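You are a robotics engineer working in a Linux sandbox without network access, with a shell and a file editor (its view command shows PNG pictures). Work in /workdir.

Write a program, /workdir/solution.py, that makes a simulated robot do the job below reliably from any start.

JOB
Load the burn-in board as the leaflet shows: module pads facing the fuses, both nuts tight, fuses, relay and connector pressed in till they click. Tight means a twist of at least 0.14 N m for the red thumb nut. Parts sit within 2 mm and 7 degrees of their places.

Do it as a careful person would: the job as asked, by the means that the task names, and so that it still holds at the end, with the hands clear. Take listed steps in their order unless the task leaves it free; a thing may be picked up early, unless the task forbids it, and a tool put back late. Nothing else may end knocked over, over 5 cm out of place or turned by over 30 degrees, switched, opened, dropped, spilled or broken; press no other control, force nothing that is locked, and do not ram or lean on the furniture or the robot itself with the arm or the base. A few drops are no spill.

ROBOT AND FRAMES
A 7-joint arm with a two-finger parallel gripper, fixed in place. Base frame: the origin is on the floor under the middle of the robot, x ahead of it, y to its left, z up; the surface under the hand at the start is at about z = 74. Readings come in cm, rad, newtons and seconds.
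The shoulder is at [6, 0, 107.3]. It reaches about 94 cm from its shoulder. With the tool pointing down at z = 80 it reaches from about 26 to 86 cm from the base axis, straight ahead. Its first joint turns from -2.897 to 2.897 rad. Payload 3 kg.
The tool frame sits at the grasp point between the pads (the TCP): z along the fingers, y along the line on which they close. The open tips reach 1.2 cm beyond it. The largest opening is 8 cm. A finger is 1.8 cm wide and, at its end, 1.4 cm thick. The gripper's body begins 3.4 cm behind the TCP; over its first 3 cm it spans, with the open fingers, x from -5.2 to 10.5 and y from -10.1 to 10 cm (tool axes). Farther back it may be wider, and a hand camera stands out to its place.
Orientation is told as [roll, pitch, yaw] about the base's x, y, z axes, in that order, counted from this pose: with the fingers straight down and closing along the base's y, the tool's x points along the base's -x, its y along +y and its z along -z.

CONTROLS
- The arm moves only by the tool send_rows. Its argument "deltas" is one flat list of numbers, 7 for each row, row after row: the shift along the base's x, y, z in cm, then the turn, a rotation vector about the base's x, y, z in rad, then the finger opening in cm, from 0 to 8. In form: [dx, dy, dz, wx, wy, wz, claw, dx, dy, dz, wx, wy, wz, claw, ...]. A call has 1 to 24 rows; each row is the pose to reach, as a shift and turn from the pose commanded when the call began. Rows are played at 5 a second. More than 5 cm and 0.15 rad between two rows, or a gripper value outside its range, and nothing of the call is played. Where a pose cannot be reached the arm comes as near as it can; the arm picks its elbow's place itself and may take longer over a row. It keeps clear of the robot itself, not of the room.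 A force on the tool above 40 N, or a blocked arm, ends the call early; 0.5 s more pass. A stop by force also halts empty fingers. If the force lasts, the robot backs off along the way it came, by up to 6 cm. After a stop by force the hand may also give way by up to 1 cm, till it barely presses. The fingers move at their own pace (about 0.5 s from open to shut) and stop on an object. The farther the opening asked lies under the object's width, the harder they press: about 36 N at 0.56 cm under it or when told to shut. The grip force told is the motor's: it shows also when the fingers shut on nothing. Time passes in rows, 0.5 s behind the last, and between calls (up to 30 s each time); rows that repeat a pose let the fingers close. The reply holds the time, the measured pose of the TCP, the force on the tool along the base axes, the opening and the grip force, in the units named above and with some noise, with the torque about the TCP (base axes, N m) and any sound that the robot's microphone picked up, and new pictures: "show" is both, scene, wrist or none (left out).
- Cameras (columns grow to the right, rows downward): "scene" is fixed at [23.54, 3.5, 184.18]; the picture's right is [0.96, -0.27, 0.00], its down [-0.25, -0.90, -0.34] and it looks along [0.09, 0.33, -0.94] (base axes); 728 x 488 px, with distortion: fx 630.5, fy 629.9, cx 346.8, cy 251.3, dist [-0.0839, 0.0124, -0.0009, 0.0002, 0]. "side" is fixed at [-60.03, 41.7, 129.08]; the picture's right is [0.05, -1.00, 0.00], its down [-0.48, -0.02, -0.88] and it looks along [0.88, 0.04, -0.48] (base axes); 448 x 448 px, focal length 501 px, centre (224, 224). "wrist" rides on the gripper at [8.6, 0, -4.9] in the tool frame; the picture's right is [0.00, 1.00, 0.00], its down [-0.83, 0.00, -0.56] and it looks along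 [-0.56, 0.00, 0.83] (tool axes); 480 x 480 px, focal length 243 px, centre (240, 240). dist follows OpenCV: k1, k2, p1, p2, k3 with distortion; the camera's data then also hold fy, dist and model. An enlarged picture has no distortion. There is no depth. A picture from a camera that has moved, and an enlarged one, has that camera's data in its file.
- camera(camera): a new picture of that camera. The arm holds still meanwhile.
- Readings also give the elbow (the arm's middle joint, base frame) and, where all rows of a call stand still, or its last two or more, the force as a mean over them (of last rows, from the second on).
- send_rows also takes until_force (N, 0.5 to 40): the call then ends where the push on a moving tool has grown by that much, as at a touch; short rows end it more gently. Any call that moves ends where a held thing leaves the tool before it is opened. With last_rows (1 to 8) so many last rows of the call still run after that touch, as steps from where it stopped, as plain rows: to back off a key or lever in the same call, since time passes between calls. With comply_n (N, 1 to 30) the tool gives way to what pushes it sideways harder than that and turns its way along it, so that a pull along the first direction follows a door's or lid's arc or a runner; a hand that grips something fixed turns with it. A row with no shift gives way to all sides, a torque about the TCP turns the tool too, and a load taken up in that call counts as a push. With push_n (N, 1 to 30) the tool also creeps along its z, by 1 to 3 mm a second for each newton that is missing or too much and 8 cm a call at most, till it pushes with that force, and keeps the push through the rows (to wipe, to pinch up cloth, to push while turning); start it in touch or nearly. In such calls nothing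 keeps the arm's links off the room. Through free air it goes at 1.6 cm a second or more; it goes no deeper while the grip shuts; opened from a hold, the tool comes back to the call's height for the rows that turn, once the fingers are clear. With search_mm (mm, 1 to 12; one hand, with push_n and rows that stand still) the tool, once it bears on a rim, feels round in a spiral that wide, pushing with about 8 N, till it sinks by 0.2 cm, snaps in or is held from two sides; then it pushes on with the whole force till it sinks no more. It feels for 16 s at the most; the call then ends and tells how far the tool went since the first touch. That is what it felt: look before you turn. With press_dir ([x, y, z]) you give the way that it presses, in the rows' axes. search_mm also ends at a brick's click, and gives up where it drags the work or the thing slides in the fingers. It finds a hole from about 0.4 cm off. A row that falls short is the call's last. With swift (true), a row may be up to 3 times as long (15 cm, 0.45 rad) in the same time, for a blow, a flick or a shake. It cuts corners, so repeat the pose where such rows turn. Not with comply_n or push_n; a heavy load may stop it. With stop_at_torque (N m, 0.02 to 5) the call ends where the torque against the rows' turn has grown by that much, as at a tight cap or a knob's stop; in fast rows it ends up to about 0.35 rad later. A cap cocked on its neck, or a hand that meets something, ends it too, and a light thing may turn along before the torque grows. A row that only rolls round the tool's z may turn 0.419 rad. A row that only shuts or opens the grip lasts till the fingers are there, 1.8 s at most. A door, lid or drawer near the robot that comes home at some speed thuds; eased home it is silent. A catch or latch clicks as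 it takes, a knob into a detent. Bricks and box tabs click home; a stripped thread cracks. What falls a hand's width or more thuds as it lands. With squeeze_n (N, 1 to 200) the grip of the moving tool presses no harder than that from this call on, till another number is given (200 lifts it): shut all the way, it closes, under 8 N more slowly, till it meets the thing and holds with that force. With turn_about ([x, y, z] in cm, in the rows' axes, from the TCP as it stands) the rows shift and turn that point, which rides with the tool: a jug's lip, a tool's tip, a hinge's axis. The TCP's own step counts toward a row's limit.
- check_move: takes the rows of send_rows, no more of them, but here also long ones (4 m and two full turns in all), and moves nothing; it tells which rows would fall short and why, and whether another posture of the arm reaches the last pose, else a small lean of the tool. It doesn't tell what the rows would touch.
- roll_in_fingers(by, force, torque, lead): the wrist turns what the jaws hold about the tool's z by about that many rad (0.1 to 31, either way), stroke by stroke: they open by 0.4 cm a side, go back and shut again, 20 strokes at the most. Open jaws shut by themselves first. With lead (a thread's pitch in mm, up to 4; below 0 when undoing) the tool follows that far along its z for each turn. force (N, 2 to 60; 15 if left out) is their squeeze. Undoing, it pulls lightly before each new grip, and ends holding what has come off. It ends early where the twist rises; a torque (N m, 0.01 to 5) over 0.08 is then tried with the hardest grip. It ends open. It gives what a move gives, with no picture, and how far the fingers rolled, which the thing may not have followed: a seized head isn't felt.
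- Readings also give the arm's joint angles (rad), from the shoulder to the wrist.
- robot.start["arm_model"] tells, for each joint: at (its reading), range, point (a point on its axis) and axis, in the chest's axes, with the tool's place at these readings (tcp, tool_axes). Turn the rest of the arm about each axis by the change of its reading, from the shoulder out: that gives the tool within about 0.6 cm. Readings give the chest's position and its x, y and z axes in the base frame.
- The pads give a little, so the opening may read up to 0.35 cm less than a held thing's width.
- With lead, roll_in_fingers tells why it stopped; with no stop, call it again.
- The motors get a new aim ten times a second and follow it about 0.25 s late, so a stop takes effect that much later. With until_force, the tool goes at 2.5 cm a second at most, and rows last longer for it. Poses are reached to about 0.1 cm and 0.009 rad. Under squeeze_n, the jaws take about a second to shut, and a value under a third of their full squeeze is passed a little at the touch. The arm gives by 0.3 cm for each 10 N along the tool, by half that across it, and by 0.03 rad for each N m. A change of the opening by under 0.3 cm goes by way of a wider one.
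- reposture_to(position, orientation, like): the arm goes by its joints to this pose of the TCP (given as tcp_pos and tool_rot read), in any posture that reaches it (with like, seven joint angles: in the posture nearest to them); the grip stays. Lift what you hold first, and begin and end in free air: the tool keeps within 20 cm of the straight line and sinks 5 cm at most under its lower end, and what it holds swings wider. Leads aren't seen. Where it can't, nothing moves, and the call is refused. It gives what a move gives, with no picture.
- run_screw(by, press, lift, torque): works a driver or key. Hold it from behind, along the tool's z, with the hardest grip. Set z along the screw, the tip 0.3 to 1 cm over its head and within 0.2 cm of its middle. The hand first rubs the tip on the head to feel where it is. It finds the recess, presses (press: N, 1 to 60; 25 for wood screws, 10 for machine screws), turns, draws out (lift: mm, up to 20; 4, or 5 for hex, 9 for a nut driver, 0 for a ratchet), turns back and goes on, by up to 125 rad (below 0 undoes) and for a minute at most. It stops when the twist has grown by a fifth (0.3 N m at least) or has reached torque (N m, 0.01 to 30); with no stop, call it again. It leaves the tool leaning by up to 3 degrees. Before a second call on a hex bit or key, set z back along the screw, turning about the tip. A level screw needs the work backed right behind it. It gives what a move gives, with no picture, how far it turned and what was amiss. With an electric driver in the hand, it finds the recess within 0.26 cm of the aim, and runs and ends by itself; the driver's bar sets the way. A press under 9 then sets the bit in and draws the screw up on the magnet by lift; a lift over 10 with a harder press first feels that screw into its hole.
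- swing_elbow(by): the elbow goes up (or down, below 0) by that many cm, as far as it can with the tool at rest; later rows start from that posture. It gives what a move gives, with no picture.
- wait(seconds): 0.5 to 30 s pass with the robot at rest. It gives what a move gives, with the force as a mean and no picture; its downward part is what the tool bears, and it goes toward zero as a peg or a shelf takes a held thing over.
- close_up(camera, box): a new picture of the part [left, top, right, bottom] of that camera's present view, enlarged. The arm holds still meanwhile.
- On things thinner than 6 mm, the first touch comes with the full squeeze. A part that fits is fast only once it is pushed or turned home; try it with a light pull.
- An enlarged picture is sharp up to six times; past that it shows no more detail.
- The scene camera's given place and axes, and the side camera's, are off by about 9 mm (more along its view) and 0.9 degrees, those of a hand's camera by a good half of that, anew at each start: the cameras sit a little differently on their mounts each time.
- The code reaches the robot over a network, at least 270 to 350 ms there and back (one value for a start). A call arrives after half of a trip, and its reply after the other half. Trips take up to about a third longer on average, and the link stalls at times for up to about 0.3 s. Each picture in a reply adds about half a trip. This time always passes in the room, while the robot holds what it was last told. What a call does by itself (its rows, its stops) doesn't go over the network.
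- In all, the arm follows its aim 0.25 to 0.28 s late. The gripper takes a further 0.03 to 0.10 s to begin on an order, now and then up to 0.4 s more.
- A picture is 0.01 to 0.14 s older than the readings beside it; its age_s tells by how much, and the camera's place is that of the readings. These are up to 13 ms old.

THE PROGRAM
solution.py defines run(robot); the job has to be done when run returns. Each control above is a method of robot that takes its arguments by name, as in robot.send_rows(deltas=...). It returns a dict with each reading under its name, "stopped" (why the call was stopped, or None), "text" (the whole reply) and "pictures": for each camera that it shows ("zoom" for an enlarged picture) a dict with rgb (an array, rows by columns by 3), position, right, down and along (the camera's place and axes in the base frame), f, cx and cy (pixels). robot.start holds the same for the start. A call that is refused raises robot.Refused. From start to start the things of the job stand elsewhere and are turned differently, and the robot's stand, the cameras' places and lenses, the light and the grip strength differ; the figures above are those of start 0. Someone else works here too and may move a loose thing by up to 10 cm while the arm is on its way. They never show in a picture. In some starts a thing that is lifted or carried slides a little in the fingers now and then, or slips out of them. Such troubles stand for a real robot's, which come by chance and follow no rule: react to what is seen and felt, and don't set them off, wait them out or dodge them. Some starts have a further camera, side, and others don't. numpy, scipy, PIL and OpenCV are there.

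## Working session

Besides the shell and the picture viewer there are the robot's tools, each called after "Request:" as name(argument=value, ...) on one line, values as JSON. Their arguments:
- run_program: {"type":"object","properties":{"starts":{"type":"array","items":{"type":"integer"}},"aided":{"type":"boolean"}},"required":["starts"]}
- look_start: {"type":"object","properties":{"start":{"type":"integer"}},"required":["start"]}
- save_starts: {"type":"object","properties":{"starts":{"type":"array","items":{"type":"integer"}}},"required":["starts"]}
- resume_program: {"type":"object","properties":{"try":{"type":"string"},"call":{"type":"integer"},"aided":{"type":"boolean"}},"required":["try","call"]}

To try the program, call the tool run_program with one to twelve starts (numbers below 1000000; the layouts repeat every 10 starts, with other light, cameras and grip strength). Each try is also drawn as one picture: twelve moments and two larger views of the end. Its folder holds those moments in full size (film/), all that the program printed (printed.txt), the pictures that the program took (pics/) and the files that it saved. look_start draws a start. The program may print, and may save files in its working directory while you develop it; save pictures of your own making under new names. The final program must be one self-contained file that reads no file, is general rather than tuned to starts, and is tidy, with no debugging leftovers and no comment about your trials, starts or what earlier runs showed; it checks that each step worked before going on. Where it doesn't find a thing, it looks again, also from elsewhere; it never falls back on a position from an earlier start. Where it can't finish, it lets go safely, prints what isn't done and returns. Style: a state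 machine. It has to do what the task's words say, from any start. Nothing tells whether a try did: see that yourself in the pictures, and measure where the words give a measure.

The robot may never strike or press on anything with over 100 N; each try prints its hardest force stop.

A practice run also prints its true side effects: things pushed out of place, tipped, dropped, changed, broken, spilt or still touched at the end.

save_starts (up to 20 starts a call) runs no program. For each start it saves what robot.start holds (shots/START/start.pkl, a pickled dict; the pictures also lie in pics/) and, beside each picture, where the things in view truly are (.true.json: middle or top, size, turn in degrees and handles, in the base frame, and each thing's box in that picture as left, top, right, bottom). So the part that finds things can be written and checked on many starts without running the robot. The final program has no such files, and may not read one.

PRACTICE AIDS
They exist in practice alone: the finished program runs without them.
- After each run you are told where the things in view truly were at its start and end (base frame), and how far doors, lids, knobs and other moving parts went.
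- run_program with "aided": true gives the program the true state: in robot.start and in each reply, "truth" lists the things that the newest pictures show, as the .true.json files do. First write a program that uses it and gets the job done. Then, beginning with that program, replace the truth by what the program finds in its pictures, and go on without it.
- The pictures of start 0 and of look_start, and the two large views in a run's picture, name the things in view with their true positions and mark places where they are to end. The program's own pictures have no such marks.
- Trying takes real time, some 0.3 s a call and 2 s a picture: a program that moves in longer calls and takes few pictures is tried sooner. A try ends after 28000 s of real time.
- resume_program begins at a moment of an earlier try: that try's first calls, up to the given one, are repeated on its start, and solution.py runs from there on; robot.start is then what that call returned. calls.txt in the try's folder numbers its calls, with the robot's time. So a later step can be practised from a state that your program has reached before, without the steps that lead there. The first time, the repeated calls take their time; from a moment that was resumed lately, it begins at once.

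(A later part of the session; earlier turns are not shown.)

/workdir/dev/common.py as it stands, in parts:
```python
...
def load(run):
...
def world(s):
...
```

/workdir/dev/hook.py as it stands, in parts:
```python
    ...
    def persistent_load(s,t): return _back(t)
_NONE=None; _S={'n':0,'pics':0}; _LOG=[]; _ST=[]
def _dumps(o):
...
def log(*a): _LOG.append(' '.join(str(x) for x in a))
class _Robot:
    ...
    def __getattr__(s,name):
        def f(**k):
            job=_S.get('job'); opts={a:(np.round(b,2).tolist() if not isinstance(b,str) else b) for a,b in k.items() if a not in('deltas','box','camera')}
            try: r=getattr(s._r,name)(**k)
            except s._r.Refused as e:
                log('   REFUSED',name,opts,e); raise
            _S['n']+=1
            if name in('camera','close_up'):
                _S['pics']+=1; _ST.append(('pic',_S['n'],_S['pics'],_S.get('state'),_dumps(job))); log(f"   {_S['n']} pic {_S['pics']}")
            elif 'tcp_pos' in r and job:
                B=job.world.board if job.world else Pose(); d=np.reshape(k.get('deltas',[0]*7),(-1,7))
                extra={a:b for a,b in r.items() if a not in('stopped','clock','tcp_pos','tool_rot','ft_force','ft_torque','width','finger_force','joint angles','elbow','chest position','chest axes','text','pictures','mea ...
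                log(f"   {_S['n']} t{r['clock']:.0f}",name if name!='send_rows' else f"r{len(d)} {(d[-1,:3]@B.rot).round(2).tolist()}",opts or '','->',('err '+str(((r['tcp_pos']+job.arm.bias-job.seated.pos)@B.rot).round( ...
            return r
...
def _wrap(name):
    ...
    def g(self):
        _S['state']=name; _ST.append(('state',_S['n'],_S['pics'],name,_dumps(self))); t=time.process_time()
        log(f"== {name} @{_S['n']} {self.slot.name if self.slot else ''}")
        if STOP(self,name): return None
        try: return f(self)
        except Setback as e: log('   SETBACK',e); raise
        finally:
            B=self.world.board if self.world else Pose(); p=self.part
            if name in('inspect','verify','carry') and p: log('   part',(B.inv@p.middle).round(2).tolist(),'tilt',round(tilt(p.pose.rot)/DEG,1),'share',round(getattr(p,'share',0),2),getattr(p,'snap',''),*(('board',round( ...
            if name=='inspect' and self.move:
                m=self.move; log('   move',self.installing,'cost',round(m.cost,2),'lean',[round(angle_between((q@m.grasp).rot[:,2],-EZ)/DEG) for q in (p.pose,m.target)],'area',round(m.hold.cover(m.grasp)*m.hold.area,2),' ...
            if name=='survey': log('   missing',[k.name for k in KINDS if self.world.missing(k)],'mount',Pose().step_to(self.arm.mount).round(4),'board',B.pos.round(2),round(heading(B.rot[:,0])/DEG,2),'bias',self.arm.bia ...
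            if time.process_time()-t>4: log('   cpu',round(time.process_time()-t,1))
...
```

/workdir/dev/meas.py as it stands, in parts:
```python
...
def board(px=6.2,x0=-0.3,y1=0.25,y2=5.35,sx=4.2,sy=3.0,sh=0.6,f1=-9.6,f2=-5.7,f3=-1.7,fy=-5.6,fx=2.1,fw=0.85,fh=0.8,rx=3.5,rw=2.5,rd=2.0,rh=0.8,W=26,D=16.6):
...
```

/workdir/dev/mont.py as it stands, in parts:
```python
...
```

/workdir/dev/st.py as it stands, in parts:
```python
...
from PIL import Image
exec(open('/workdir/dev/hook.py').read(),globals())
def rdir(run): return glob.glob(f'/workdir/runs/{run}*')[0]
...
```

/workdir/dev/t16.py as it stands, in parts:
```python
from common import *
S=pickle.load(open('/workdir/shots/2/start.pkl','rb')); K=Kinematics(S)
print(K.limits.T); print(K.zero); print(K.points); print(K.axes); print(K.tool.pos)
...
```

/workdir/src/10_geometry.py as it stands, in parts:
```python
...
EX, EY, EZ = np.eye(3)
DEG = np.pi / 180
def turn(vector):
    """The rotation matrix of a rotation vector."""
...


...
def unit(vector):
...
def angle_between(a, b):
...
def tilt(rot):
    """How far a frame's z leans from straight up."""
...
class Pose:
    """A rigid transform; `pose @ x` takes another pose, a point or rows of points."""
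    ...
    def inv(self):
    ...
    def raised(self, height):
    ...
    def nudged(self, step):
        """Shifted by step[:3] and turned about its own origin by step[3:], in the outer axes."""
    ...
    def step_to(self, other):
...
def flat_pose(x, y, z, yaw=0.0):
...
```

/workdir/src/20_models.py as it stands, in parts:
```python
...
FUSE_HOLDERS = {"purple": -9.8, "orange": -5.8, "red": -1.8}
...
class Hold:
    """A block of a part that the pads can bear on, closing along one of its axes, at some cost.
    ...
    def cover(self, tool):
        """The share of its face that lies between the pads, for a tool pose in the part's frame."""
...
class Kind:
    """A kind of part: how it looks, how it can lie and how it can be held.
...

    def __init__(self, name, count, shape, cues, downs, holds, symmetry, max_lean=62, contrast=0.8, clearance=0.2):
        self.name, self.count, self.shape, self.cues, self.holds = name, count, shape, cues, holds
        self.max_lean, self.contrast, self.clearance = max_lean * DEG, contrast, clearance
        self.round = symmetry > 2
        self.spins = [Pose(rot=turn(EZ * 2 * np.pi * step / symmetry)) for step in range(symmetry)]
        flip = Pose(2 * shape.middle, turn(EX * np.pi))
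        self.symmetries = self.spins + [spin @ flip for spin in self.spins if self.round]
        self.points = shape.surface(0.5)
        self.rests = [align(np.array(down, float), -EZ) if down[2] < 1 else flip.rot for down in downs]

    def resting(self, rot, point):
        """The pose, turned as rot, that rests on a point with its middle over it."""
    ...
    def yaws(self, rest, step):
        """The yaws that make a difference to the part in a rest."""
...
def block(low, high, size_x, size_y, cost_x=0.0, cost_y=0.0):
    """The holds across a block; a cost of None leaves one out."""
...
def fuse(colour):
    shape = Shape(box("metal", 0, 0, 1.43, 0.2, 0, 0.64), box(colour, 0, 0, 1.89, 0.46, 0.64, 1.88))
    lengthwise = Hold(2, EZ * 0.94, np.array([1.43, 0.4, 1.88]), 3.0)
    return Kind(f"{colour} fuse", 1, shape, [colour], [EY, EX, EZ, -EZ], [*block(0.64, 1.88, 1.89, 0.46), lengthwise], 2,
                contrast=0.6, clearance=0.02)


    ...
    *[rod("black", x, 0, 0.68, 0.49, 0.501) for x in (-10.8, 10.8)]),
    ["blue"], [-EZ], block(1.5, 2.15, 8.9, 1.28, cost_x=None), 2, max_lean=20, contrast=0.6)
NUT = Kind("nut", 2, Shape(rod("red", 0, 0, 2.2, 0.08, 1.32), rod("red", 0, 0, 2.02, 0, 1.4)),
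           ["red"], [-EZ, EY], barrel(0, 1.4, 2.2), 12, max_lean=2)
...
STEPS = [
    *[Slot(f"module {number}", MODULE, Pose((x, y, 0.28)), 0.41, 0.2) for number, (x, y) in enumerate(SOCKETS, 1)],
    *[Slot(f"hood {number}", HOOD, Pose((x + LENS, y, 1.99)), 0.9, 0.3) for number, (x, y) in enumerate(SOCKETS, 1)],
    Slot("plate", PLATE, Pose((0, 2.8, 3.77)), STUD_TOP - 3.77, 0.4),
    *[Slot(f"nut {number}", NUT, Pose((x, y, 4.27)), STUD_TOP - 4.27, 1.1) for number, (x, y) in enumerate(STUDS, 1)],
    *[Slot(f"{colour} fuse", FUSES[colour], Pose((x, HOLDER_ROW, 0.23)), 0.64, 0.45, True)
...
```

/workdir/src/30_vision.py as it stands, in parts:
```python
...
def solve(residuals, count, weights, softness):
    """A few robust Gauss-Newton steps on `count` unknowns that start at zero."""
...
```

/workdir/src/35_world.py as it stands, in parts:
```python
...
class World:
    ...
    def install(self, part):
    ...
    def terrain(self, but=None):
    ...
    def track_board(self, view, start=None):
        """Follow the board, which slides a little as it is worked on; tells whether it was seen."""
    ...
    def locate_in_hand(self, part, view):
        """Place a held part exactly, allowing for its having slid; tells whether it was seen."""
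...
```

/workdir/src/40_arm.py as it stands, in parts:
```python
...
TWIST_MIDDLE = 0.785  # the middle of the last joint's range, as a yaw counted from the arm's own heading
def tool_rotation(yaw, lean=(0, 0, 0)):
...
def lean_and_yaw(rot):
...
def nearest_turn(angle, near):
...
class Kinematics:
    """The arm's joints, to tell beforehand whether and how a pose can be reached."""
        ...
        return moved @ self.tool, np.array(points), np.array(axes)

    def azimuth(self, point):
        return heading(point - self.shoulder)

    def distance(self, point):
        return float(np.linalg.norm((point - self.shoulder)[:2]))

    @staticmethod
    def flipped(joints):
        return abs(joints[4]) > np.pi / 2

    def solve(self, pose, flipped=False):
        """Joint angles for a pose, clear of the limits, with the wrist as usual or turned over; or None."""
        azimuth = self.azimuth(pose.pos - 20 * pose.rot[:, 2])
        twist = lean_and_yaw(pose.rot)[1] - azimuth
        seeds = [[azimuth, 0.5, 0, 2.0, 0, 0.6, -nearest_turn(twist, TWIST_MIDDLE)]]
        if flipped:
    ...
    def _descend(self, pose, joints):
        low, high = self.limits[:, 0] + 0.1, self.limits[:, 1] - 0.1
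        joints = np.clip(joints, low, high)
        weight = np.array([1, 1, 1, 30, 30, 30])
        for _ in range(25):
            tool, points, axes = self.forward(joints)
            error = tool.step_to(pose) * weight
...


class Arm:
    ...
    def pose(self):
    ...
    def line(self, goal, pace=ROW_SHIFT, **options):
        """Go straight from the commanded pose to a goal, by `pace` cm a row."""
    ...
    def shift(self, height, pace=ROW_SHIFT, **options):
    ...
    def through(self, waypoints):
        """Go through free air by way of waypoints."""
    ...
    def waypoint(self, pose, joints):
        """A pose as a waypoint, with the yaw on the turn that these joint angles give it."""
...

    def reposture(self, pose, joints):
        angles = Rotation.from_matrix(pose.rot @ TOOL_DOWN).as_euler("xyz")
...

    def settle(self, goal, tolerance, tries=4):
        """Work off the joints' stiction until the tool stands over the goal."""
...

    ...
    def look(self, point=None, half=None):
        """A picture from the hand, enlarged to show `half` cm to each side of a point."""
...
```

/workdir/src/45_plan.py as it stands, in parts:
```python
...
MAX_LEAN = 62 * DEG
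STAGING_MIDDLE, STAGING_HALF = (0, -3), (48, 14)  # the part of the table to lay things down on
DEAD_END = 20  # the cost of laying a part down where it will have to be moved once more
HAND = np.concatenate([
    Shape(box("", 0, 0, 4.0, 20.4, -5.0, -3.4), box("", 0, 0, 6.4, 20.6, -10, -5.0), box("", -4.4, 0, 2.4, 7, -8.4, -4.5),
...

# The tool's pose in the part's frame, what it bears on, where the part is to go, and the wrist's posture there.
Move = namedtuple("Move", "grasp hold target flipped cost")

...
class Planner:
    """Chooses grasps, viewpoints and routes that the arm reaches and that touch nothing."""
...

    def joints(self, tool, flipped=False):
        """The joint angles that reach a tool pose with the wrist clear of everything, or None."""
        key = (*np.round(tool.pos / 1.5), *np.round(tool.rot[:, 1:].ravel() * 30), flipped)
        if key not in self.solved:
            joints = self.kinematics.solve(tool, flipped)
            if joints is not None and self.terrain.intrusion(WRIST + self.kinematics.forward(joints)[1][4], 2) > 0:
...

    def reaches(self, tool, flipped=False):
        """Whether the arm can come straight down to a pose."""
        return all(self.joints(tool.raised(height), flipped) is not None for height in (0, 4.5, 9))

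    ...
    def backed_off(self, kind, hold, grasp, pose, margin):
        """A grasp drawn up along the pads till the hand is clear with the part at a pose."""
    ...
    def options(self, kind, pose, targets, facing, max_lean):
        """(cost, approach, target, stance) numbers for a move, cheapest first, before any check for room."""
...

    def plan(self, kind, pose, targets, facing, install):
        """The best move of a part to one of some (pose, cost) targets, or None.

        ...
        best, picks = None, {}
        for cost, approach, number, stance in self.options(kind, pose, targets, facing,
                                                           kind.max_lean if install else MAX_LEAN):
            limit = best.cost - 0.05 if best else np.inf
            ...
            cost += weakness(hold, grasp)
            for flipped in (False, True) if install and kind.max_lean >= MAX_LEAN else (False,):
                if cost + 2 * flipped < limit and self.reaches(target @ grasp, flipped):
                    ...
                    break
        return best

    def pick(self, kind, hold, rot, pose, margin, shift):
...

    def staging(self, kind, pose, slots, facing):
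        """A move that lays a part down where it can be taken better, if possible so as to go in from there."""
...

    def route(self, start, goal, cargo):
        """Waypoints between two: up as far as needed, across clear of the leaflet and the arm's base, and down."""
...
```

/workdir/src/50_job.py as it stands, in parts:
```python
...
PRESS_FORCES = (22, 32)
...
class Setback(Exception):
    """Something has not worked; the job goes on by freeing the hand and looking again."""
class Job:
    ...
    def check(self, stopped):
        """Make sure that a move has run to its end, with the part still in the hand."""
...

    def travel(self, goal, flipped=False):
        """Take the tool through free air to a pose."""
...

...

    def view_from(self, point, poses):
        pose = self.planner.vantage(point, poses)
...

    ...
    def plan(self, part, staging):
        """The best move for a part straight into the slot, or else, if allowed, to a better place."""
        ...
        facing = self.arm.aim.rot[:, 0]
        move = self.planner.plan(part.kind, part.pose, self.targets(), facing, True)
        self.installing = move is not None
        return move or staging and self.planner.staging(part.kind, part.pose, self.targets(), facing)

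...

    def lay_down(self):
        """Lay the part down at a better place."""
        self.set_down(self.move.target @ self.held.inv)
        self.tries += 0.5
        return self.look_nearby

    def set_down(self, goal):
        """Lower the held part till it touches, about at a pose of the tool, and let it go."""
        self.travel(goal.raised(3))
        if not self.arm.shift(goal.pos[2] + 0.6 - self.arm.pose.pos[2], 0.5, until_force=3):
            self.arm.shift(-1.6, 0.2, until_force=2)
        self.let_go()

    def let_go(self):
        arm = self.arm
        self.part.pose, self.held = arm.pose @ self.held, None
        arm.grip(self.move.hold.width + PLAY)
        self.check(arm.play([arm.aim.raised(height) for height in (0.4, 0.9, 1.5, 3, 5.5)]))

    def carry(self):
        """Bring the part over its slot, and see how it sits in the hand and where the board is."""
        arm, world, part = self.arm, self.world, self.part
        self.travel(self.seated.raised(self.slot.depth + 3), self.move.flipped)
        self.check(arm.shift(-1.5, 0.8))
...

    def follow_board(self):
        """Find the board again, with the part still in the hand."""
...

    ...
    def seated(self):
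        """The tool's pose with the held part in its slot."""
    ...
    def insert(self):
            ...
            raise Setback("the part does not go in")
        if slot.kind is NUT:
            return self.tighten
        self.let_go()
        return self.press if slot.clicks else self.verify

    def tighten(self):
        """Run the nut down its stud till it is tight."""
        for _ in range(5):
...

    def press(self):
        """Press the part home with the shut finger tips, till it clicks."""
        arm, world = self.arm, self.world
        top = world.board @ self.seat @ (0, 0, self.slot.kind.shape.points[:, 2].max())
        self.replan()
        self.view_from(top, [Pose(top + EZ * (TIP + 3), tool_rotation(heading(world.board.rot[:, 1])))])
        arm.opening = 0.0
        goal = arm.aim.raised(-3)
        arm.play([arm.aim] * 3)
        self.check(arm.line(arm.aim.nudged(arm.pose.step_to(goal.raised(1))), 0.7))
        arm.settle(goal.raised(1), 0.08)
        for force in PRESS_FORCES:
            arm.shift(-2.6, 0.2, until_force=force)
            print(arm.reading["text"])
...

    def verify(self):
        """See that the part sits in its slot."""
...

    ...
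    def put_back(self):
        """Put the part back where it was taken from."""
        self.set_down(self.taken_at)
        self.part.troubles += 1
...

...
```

```bash
cd /workdir
cat > dev/t17.py <<'EOF'
from common import *
S=pickle.load(open('/workdir/shots/2/start.pkl','rb')); K=Kinematics(S); K.limits=K.limits+[-.08,.08]
for L,b in {0:(31.8,43.1,-45),1:(48,8,-90),3:(50.2,-24.75,-135),4:(48,13,-90),5:(35.4,53.7,-45),6:(53,18,-90),8:(38.9,36.1,-45),9:(46.7,-14.1,-135)}.items():
    B=flat_pose(b[0],b[1],75.42,b[2]*DEG); out=[]
    for x in FUSE_HOLDERS.values():
        r=[]
        for yaw in (np.pi/2,-np.pi/2):
            best=0
            for lean in range(10,66,2):
                T=B@Pose((x,-6.8,2.3),tool_rotation(yaw,EX*lean*DEG))
                q=K.solve(T)
                if q is not None: best=lean; qq=q
            r.append((best,round(qq[2],1),round(qq[4],1)))
        out.append((round(K.distance(B@(x,-6.8,0))),r))
    print(L,str(out).replace('np.float64',''))
EOF
cd dev && python3 t17.py; python3 mont.py ../runs/005_start2 "[3,4,5,6,7,8,9,10,11]" 3 400
```

```text
0 [(47, [(24, (-1.0), (-1.1)), (22, (-0.9), (-1.2))]), (46, [(32, (-0.8), (-0.3)), (32, (-0.8), (-0.3))]), (44, [(28, (-0.4), (0.1)), (28, (-0.4), (0.1))])]
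1 [(39, [(26, (-1.0), (-0.5)), (26, (-1.0), (-0.5))]), (38, [(24, (-0.3), (0.2)), (24, (-0.3), (0.2))]), (37, [(22, (-0.2), (0.1)), (22, (-0.2), (0.1))])]
3 [(48, [(20, (-0.5), (-1.4)), (20, (-0.5), (-1.4))]), (46, [(32, (-1.0), (-0.5)), (32, (-1.0), (-0.5))]), (45, [(30, (-0.6), (-0.0)), (30, (-0.6), (-0.0))])]
4 [(42, [(18, (-0.9), (-1.2)), (16, (-0.7), (-0.8))]), (40, [(24, (-1.1), (-0.8)), (24, (-1.1), (-0.8))]), (38, [(24, (-0.4), (0.2)), (24, (-0.4), (0.2))])]
5 [(59, [(32, (-0.9), (-1.2)), (28, (-0.4), (-1.4))]), (57, [(42, (-1.0), (-0.5)), (42, (-1.0), (-0.5))]), (55, [(40, (-0.7), (-0.1)), (40, (-0.7), (-0.1))])]
6 [(49, [(48, (-1.1), (-0.4)), (22, (-0.3), (-1.5))]), (47, [(18, (-0.5), (-1.3)), (18, (-0.5), (-1.3))]), (45, [(28, (-1.1), (-0.8)), (28, (-1.1), (-0.8))])]
8 [(44, [(28, (-0.3), (0.1)), (28, (-0.3), (0.1))]), (43, [(26, (-0.2), (0.1)), (26, (-0.2), (0.1))]), (42, [(24, (-0.1), (0.0)), (24, (-0.1), (0.0))])]
9 [(43, [(64, (-1.0), (-0.1)), (18, (-0.3), (-1.5))]), (40, [(38, (-1.1), (-0.4)), (14, (-0.6), (-1.0))]), (38, [(18, (-0.9), (-0.6)), (18, (-0.9), (-0.6))])]
```

View /workdir/pics/a.png

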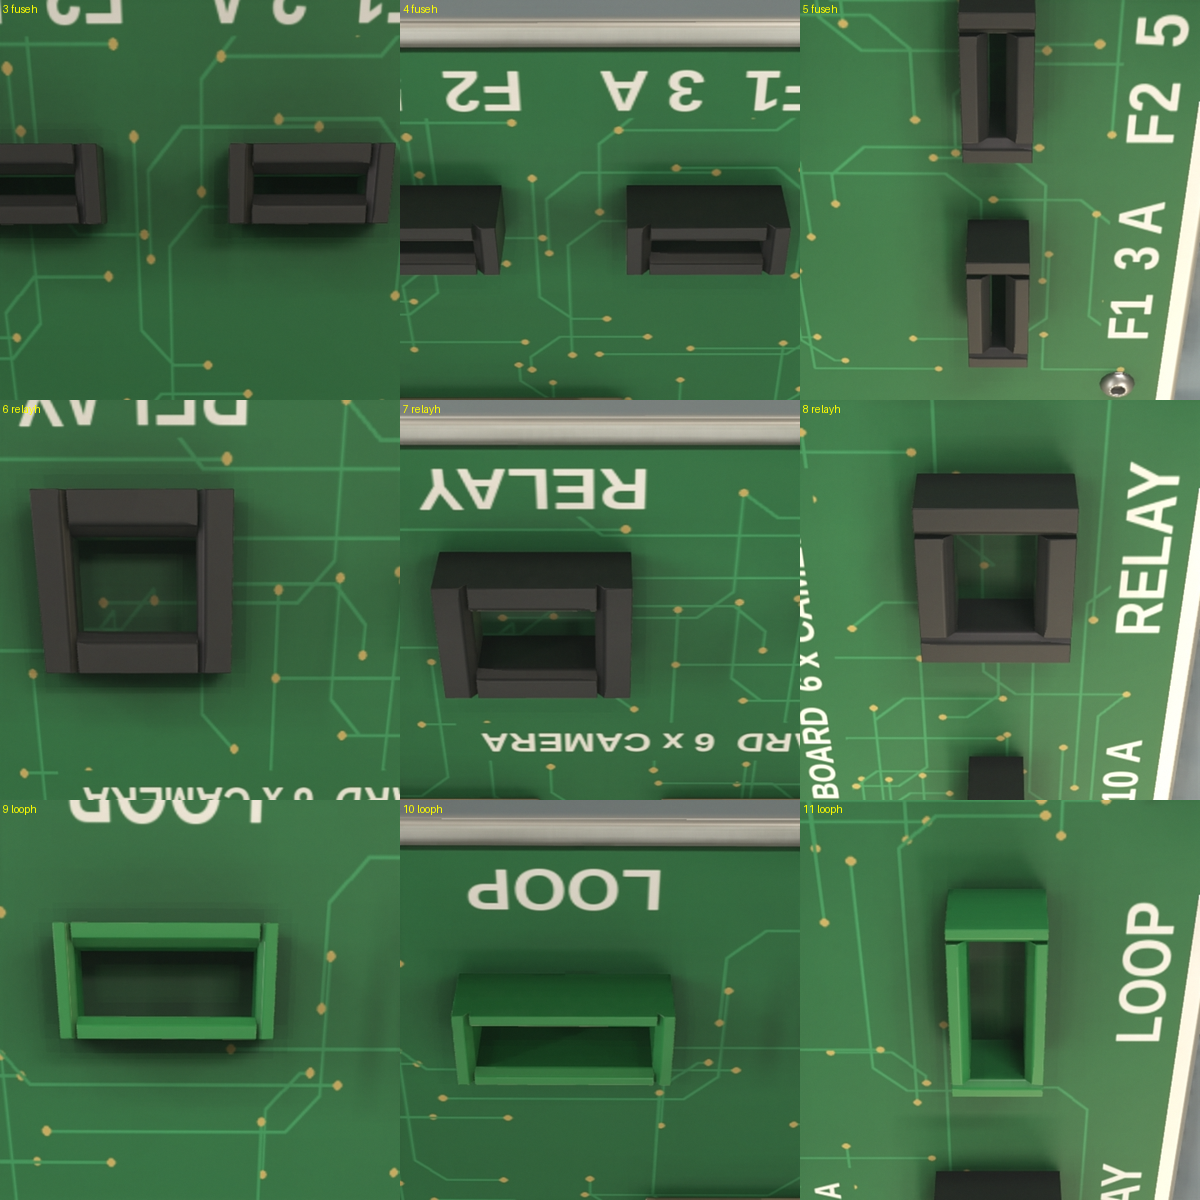

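```bash
cd /workdir && python3 - <<'EOF'
p='src/40_arm.py'; s=open(p).read()
a=s.index('    @staticmethod\n    def flipped'); b=s.index('        weight = np.array([1, 1, 1, 30')
s=s[:a]+'''    def solve(self, pose):
        """Joint angles for a pose, clear of the limits and in the arm's usual posture; or None."""
        azimuth = self.azimuth(pose.pos - 20 * pose.rot[:, 2])
        twist = nearest_turn(lean_and_yaw(pose.rot)[1] - azimuth, TWIST_MIDDLE)
        low, high = self.limits[:, 0] + 0.1, self.limits[:, 1] - 0.1
        low[[2, 4]], high[[2, 4]] = (-0.6, -1.4), (0.6, 1.4)
        joints = np.clip([azimuth, 0.5, 0, 2.0, 0, 0.6, -twist], low, high)
'''+s[b:]
a=s.index('    def reposture'); b=s.index('    def settle')
s=s[:a]+s[b:]
open(p,'w').write(s)

p='src/45_plan.py'; s=open(p).read()
s=s.replace('''# The tool's pose in the part's frame, what it bears on, where the part is to go, and the wrist's posture there.
Move = namedtuple("Move", "grasp hold target flipped cost")''','''# The tool's pose in the part's frame, what it bears on, and where the part is to go.
Move = namedtuple("Move", "grasp hold target cost")''')
s=s.replace('def joints(self, tool, flipped=False)','def joints(self, tool)').replace('* 30), flipped)','* 30))').replace('solve(tool, flipped)','solve(tool)')
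s=s.replace('def reaches(self, tool, flipped=False)','def reaches(self, tool)').replace('self.joints(tool.raised(height), flipped)','self.joints(tool.raised(height))')
a=s.index('            for flipped in (False, True)'); b=s.index('        return best\n')
s=s[:a]+'''            if cost < limit and self.reaches(target @ grasp):
                if self.backed_off(kind, hold, grasp, pose, 0.15).step_to(grasp)[:3] @ pose.rot[2] > -0.02:
                    best = Move(grasp, hold, target, cost)
'''+s[b:]
s=s.replace('''    def plan(self, kind, pose, targets, facing, install):''','''    def plan(self, kind, pose, targets, facing, max_lean=MAX_LEAN):''')
s=s.replace('''self.options(kind, pose, targets, facing,
                                                           kind.max_lean if install else MAX_LEAN):''','''self.options(kind, pose, targets, facing, max_lean):''')
a=s.index('    def staging'); b=s.index('    def route')
s=s[:a]+'''    def staging(self, kind, pose, facing):
        """A move that stands a part upright in the open, or else lays it so that this can follow."""
        table, spots = self.terrain.table, list(self.spots())
        for rest in sorted(kind.rests, key=tilt):
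            for spot in spots:
                outward = unit((spot - self.kinematics.shoulder) * (1, 1, 0))
                staged = [kind.resting(table.rot @ turn(EZ * yaw) @ rest, spot) for yaw in kind.yaws(rest, 30 * DEG)]
                # The hand leans best towards the robot, so a lying part's top is to point away from it.
                targets = [(place @ same, 3 * (1 - place.rot[:, 2] @ outward)) for place in staged for same in kind.symmetries]
                move = self.plan(kind, pose, targets, facing)
                if move:
                    return move
        return None

'''+s[b:]
s=s.replace('''DEAD_END = 20  # the cost of laying a part down where it will have to be moved once more
''','')
open(p,'w').write(s)

p='src/20_models.py'; s=open(p).read()
s=s.replace('max_lean=62, contrast','max_lean=20, contrast').replace('2, max_lean=20, contrast=0.6','2, contrast=0.6')
s=s.replace('''    lengthwise = Hold(2, EZ * 0.94, np.array([1.43, 0.4, 1.88]), 3.0)
    return Kind(f"{colour} fuse", 1, shape, [colour], [EY, EX, EZ, -EZ], [*block(0.64, 1.88, 1.89, 0.46), lengthwise], 2,
''','''    return Kind(f"{colour} fuse", 1, shape, [colour], [EY, EX, EZ, -EZ], block(0.64, 1.88, 1.89, 0.46), 2,
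''')
open(p,'w').write(s)

p='src/50_job.py'; s=open(p).read()
a=s.index('    def travel(self'); b=s.index('    def view_from')
s=s[:a]+'''    def travel(self, goal):
        """Take the tool through free air to a pose."""
        arm, joints = self.arm, self.planner.joints(goal)
        if joints is None:
            raise Setback("out of reach")
        cargo = () if self.held is None else self.held @ self.part.kind.points
        start, end = arm.waypoint(arm.aim, arm.joints), arm.waypoint(goal, joints)
        self.check(arm.through(self.planner.route(start, end, cargo)))
        if np.abs(arm.pose.step_to(goal) * (1, 1, 1, 15, 15, 15)).max() > 1.2:
            raise Setback("the arm fell short")

'''+s[b:]
s=s.replace('self.targets(), facing, True)','self.targets(), facing, part.kind.max_lean)').replace('staging(part.kind, part.pose, self.targets(), facing)','staging(part.kind, part.pose, facing)')
a=s.index('    def lay_down(self):'); b=s.index('    def set_down')
s=s[:a]+'''    def lay_down(self):
        """Lay the part down at a better place."""
        self.travel((self.move.target @ self.held.inv).raised(3))
        self.look_in_hand()
        self.set_down(self.move.target @ self.held.inv)
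        self.tries += 0.5
        return self.choose

    def look_in_hand(self):
        """See how the part sits in the fingers; gives the picture."""
        arm, part = self.arm, self.part
        view = arm.look(arm.pose @ self.held @ part.kind.shape.middle, max(part.kind.shape.radius + 1, 5.5))
        part.pose = view.tool @ self.held
        if not self.world.locate_in_hand(part, view):
            raise Setback("the part does not sit well in the fingers")
        self.held = view.tool.inv @ part.pose
        return view

'''+s[b:]
s=s.replace('''        self.travel(goal.raised(3))
        if not self.arm.shift(goal.pos[2] + 0.6 - self.arm.pose.pos[2], 0.5, until_force=3):
            self.arm.shift(-1.6, 0.2, until_force=2)
''','''        arm = self.arm
        if not arm.line(arm.aim.nudged(arm.pose.step_to(goal.raised(0.5))), 0.5, until_force=3):
            arm.settle(goal.raised(0.5), 0.15)
            arm.shift(-1.5, 0.15, until_force=2)
''')
s=s.replace('''        self.set_down(self.taken_at)''','''        self.travel(self.taken_at.raised(3))
        self.set_down(self.taken_at)''')
a=s.index('        arm, world, part = self.arm, self.world, self.part\n        self.travel(self.seated'); b=s.index('    def follow_board')
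s=s[:a]+'''        self.travel(self.seated.raised(self.slot.depth + 3))
        self.check(self.arm.shift(-1.5, 0.8))
        return self.insert if self.world.track_board(self.look_in_hand()) else self.follow_board

'''+s[b:]
s=s.replace('''        if slot.kind is NUT:
            return self.tighten
        self.let_go()
        return self.press if slot.clicks else self.verify
''','''        if slot.kind is NUT:
            return self.tighten
        if slot.clicks:
            return self.press
        self.let_go()
        return self.verify
''')
a=s.index('    def press(self):'); b=s.index('    def verify')
s=s[:a]+'''    def press(self):
        """Press the part home till it clicks."""
        arm = self.arm
        for force in PRESS_FORCES:
            arm.shift(-1.6, 0.2, until_force=force)
            print(arm.reading["text"])
            if "click" in arm.heard:
                break
        arm.shift(0.5, 0.1, until_force=2)
        self.let_go()
        return self.verify

'''+s[b:]
open(p,'w').write(s)
EOF
sed -i "s/'flip',m.flipped,//; s/if name in('inspect','verify','carry') and p/if name in('inspect','verify','carry','lay_down') and p/; s/_S\['state'\] in('insert','tighten')/_S['state'] in('insert','tighten','press')/" dev/hook.py
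python3 - <<'EOF'
p='/workdir/dev/hook.py'; s=open(p).read()
s=s.replace("except Setback as e: log('   SETBACK',e); raise","except (Setback,_S['robot'].Refused) as e: log('   SETBACK',e); _S['bad']+=1; raise").replace("_S={'n':0,'pics':0}","_S={'n':0,'pics':0,'bad':0}")
open(p,'w').write(s)
EOF
cat dev/t14.py
```

```text
from common import *
import time
for s in eval(sys.argv[1]):
    W,V=world(s); K=Kinematics(pickle.load(open(f'shots/{s}/start.pkl','rb'))); print('L',s); out=[]
    for slot in STEPS:
        c=[p for p in W.parts if p.kind is slot.kind and not p.installed]
        if not c: continue
        p=c[0]; t=time.time(); P=Planner(K,W.terrain(p)); k=p.kind
        m=P.plan(k,p.pose,[(W.board@slot.pose@S,0) for S in k.symmetries],-W.board.rot[:,1],True)
        if m is None: out.append(f"\n   {slot.name}: NONE at {(W.board.inv@p.middle).round(1)} tilt {tilt(p.pose.rot)/DEG:.0f} d {K.distance(p.middle):.0f} t{time.time()-t:.1f}\n")
        else:
            a,b=[angle_between((q@m.grasp).rot[:,2],-EZ)/DEG for q in (p.pose,m.target)]
            out.append(f"{slot.name[:3]} c{m.cost:.1f}"+(f" {a:.0f}/{b:.0f}" if a+b>2 else '')+f" a{m.hold.cover(m.grasp)*m.hold.area:.2f}{' F' if m.flipped else ''} t{time.time()-t:.1f}")
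        p.installed=True; p.pose=W.board@slot.pose
    print('  ',' | '.join(out))
```

```bash
cd /workdir && cat > dev/t14.py <<'EOF'
from common import *
import time
for s in eval(sys.argv[1]):
    W,V=world(s); K=Kinematics(pickle.load(open(f'/workdir/shots/{s}/start.pkl','rb'))); out=[]; T=time.time()
    for slot in STEPS:
        c=[p for p in W.parts if p.kind is slot.kind and not p.installed]
        if not c: continue
        p=c[0]; k=p.kind; txt=''; t=time.time()
        for i in range(4):
            P=Planner(K,W.terrain(p)); m=P.plan(k,p.pose,[(W.board@slot.pose@S,0) for S in k.symmetries],-W.board.rot[:,1],k.max_lean); direct=m is not None
            m=m or P.staging(k,p.pose,-W.board.rot[:,1])
            if m is None: txt+=f" NONE at {(W.board.inv@p.middle).round(1)} tilt {tilt(p.pose.rot)/DEG:.0f} d {K.distance(p.middle):.0f}"; break
            a,b=[angle_between((q@m.grasp).rot[:,2],-EZ)/DEG for q in (p.pose,m.target)]
            if not direct or m.cost>1.5: txt+=f" [{a:.0f}/{b:.0f} a{m.hold.cover(m.grasp)*m.hold.area:.2f}"+(']' if direct else f" ->{tilt(m.target.rot)/DEG:.0f} {(W.board.inv@m.target.pos)[:2].round()}]")
            if direct: break
            p.pose=m.target
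        if txt: out.append(slot.name+txt+f" t{time.time()-t:.0f}")
        p.pose=W.board@slot.pose; W.install(p)
    print('L',s,round(time.time()-T),' | '.join(out))
EOF
cd dev; export OMP_NUM_THREADS=1 OPENBLAS_NUM_THREADS=1; (python3 t14.py "[0,1,2,3,4]" > /tmp/a.txt &  python3 t14.py "[5,6,7,8,9]" > /tmp/b.txt; wait); cat /tmp/a.txt /tmp/b.txt
```

```text
L 0 32 module 3 [12/12 a0.16] t2 | nut 1 [6/6 a0.56 ->0 [ 48. -14.]] t1 | purple fuse NONE at [39.7 -3.1 -0.7] tilt 90 d 53 t6 | orange fuse NONE at [14.2 12.6 -1.2] tilt 90 d 61 t5 | red fuse [0/0 a0.52 ->90 [ 47. -14.]] [0/0 a0.52 ->90 [ 47. -14.]] [0/0 a0.52 ->90 [ 47. -14.]] [0/0 a0.52 ->90 [ 47. -14.]] t13
L 1 85 nut 1 [15/15 a0.51 ->0 [ 48. -15.]] t5 | purple fuse [0/0 a0.52 ->90 [ 47. -12.]] [0/0 a0.52 ->90 [ 47. -12.]] [0/0 a0.52 ->90 [ 47. -12.]] [0/0 a0.52 ->90 [ 47. -12.]] t18 | orange fuse [15/15 a0.33 ->90 [ 47. -12.]] [0/0 a0.52 ->90 [ 47. -12.]] [0/0 a0.52 ->90 [ 47. -12.]] [0/0 a0.52 ->90 [ 47. -12.]] t23 | red fuse [18/18 a0.32 ->90 [ 47. -12.]] [0/0 a0.52 ->90 [ 47. -12.]] [0/0 a0.52 ->90 [ 47. -12.]] [0/0 a0.52 ->90 [ 47. -12.]] t22 | connector [18/18 a0.79 ->90 [ 47. -13.]] [51/39 a0.67 ->0 [ 48. -12.]] t2
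L 2 45 nut 1 [3/3 a0.58 ->0 [ 48. -14.]] t1 | purple fuse NONE at [ 26.2 -12.8  -0.7] tilt 90 d 39 t8 | orange fuse NONE at [18.3 -8.2 -0.7] tilt 90 d 41 t7 | red fuse [6/6 a0.44 ->90 [ 47. -14.]] [0/0 a0.52 ->90 [ 47. -14.]] [0/0 a0.52 ->90 [ 47. -14.]] [0/0 a0.52 ->90 [ 47. -14.]] t21
L 3 78 module 2 [6/6 a0.53] t5 | hood 6 [21/21 a0.73 ->90 [ 48. -13.]] [0/0 a0.89 ->90 [ 48. -13.]] [0/0 a0.89 ->90 [ 48. -13.]] [0/0 a0.89 ->90 [ 48. -13.]] t34 | purple fuse [0/0 a0.52 ->90 [ 48. -13.]] [0/0 a0.52 ->90 [ 48. -13.]] [0/0 a0.52 ->90 [ 48. -13.]] [0/0 a0.52 ->90 [ 48. -13.]] t22 | orange fuse NONE at [16.5  0.  -0.7] tilt 90 d 49 t7 | red fuse [0/0 a1.17 ->90 [ 48. -13.]] [54/36 a0.78 ->0 [ 48. -12.]] t2
L 4 124 hood 6 [6/6 a0.74 ->90 [47. -6.]] [0/0 a0.89 ->90 [47. -6.]] [0/0 a0.89 ->90 [47. -6.]] [0/0 a0.89 ->90 [47. -6.]] t30 | nut 2 [21/21 a0.50 ->0 [47. -6.]] t14 | purple fuse [0/0 a0.52 ->90 [47. -6.]] [0/0 a0.52 ->90 [47. -6.]] [0/0 a0.52 ->90 [47. -6.]] [0/0 a0.52 ->90 [47. -6.]] t22 | orange fuse [30/30 a0.09 ->90 [47. -6.]] [0/0 a0.52 ->90 [47. -6.]] [0/0 a0.52 ->90 [47. -6.]] [0/0 a0.52 ->90 [47. -6.]] t18 | red fuse [0/0 a0.52 ->90 [47. -7.]] [0/0 a0.52 ->90 [47. -7.]] [0/0 a0.52 ->90 [47. -7.]] [0/0 a0.52 ->90 [47. -7.]] t21 | connector [24/24 a2.30 ->0 [47. -6.]] t4
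L 5 108 module 1 NONE at [-26.5  16.7  -0.1] tilt 0 d 87 t16 | module 2 [9/9 a1.52 ->0 [  2. -14.]] t7 | module 4 [23/1 a1.40 ->95 [ -8. -17.]] [1/1 a1.40 ->95 [ -8. -17.]] [1/1 a1.40 ->95 [ -8. -17.]] [1/1 a1.40 ->95 [ -8. -17.]] t22 | module 5 [15/1 a0.85 ->95 [ -8. -17.]] [1/1 a1.52 ->95 [ -8. -17.]] [1/1 a1.52 ->95 [ -8. -17.]] [1/1 a1.52 ->95 [ -8. -17.]] t16 | hood 5 NONE at [19.6  3.6 -0.1] tilt 86 d 62 t21 | purple fuse [0/0 a0.52 ->90 [ -6. -15.]] [0/0 a0.52 ->90 [ -6. -15.]] [0/0 a0.52 ->90 [ -6. -15.]] [0/0 a0.52 ->90 [ -6. -15.]] t7 | orange fuse [3/3 a0.50 ->90 [ -6. -15.]] [0/0 a0.52 ->90 [ -6. -15.]] [0/0 a0.52 ->90 [ -6. -15.]] [0/0 a0.52 ->90 [ -6. -15.]] t8 | red fuse NONE at [16.2 -7.8 -0.7] tilt 90 d 51 t6
L 6 38 purple fuse [0/0 a0.52 ->90 [-10. -15.]] [0/0 a0.52 ->90 [-10. -15.]] [0/0 a0.52 ->90 [-10. -15.]] [0/0 a0.52 ->90 [-10. -15.]] t7 | orange fuse [0/0 a0.26 ->90 [-10. -15.]] [0/0 a0.52 ->90 [-10. -15.]] [0/0 a0.52 ->90 [-10. -15.]] [0/0 a0.52 ->90 [-10. -15.]] t8 | red fuse [15/15 a0.11 ->90 [-10. -15.]] [0/0 a0.52 ->90 [-10. -15.]] [0/0 a0.52 ->90 [-10. -15.]] [0/0 a0.52 ->90 [-10. -15.]] t7
L 7 85 nut 2 [9/9 a0.53 ->0 [48. -7.]] t2 | purple fuse [3/3 a0.14 ->90 [48. -8.]] [0/0 a0.52 ->90 [48. -8.]] [0/0 a0.52 ->90 [48. -8.]] [0/0 a0.52 ->90 [48. -8.]] t22 | orange fuse [0/0 a0.52 ->90 [48. -8.]] [0/0 a0.52 ->90 [48. -8.]] [0/0 a0.52 ->90 [48. -8.]] [0/0 a0.52 ->90 [48. -8.]] t25 | red fuse [0/0 a0.52 ->90 [48. -8.]] [0/0 a0.52 ->90 [48. -8.]] [0/0 a0.52 ->90 [48. -8.]] [0/0 a0.52 ->90 [48. -8.]] t29
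L 8 77 module 2 [0/0 a0.19] t3 | purple fuse [3/3 a0.50 ->90 [-39. -17.]] [0/0 a0.52 ->90 [-39. -17.]] [0/0 a0.52 ->90 [-39. -17.]] [0/0 a0.52 ->90 [-39. -17.]] t22 | orange fuse [0/0 a0.52 ->90 [-39. -17.]] [0/0 a0.52 ->90 [-39. -17.]] [0/0 a0.52 ->90 [-39. -17.]] [0/0 a0.52 ->90 [-39. -17.]] t21 | red fuse [0/0 a0.39 ->90 [-39. -17.]] [0/0 a0.52 ->90 [-39. -17.]] [0/0 a0.52 ->90 [-39. -17.]] [0/0 a0.52 ->90 [-39. -17.]] t23
L 9 55 nut 2 [3/3 a0.58 ->0 [48.  0.]] t0 | purple fuse [21/21 a0.22 ->90 [48. -1.]] [0/0 a0.52 ->90 [48. -1.]] [0/0 a0.52 ->90 [48. -1.]] [0/0 a0.52 ->90 [48. -1.]] t15 | orange fuse [15/15 a0.33 ->90 [48. -1.]] [0/0 a0.52 ->90 [48. -1.]] [0/0 a0.52 ->90 [48. -1.]] [0/0 a0.52 ->90 [48. -1.]] t14 | red fuse [3/3 a0.34 ->90 [48. -1.]] [0/0 a0.52 ->90 [48. -1.]] [0/0 a0.52 ->90 [48. -1.]] [0/0 a0.52 ->90 [48. -1.]] t13
```

```bash
cd /workdir
cd dev; python3 mont.py ../runs/005_start2 "[21,22,12,13]" 2 560; cp ../pics/a.png ../pics/b.png; python3 mont.py ../runs/004_start2 "[9,10,11,20,21,22]" 3 400
```

```text
(no output)
```

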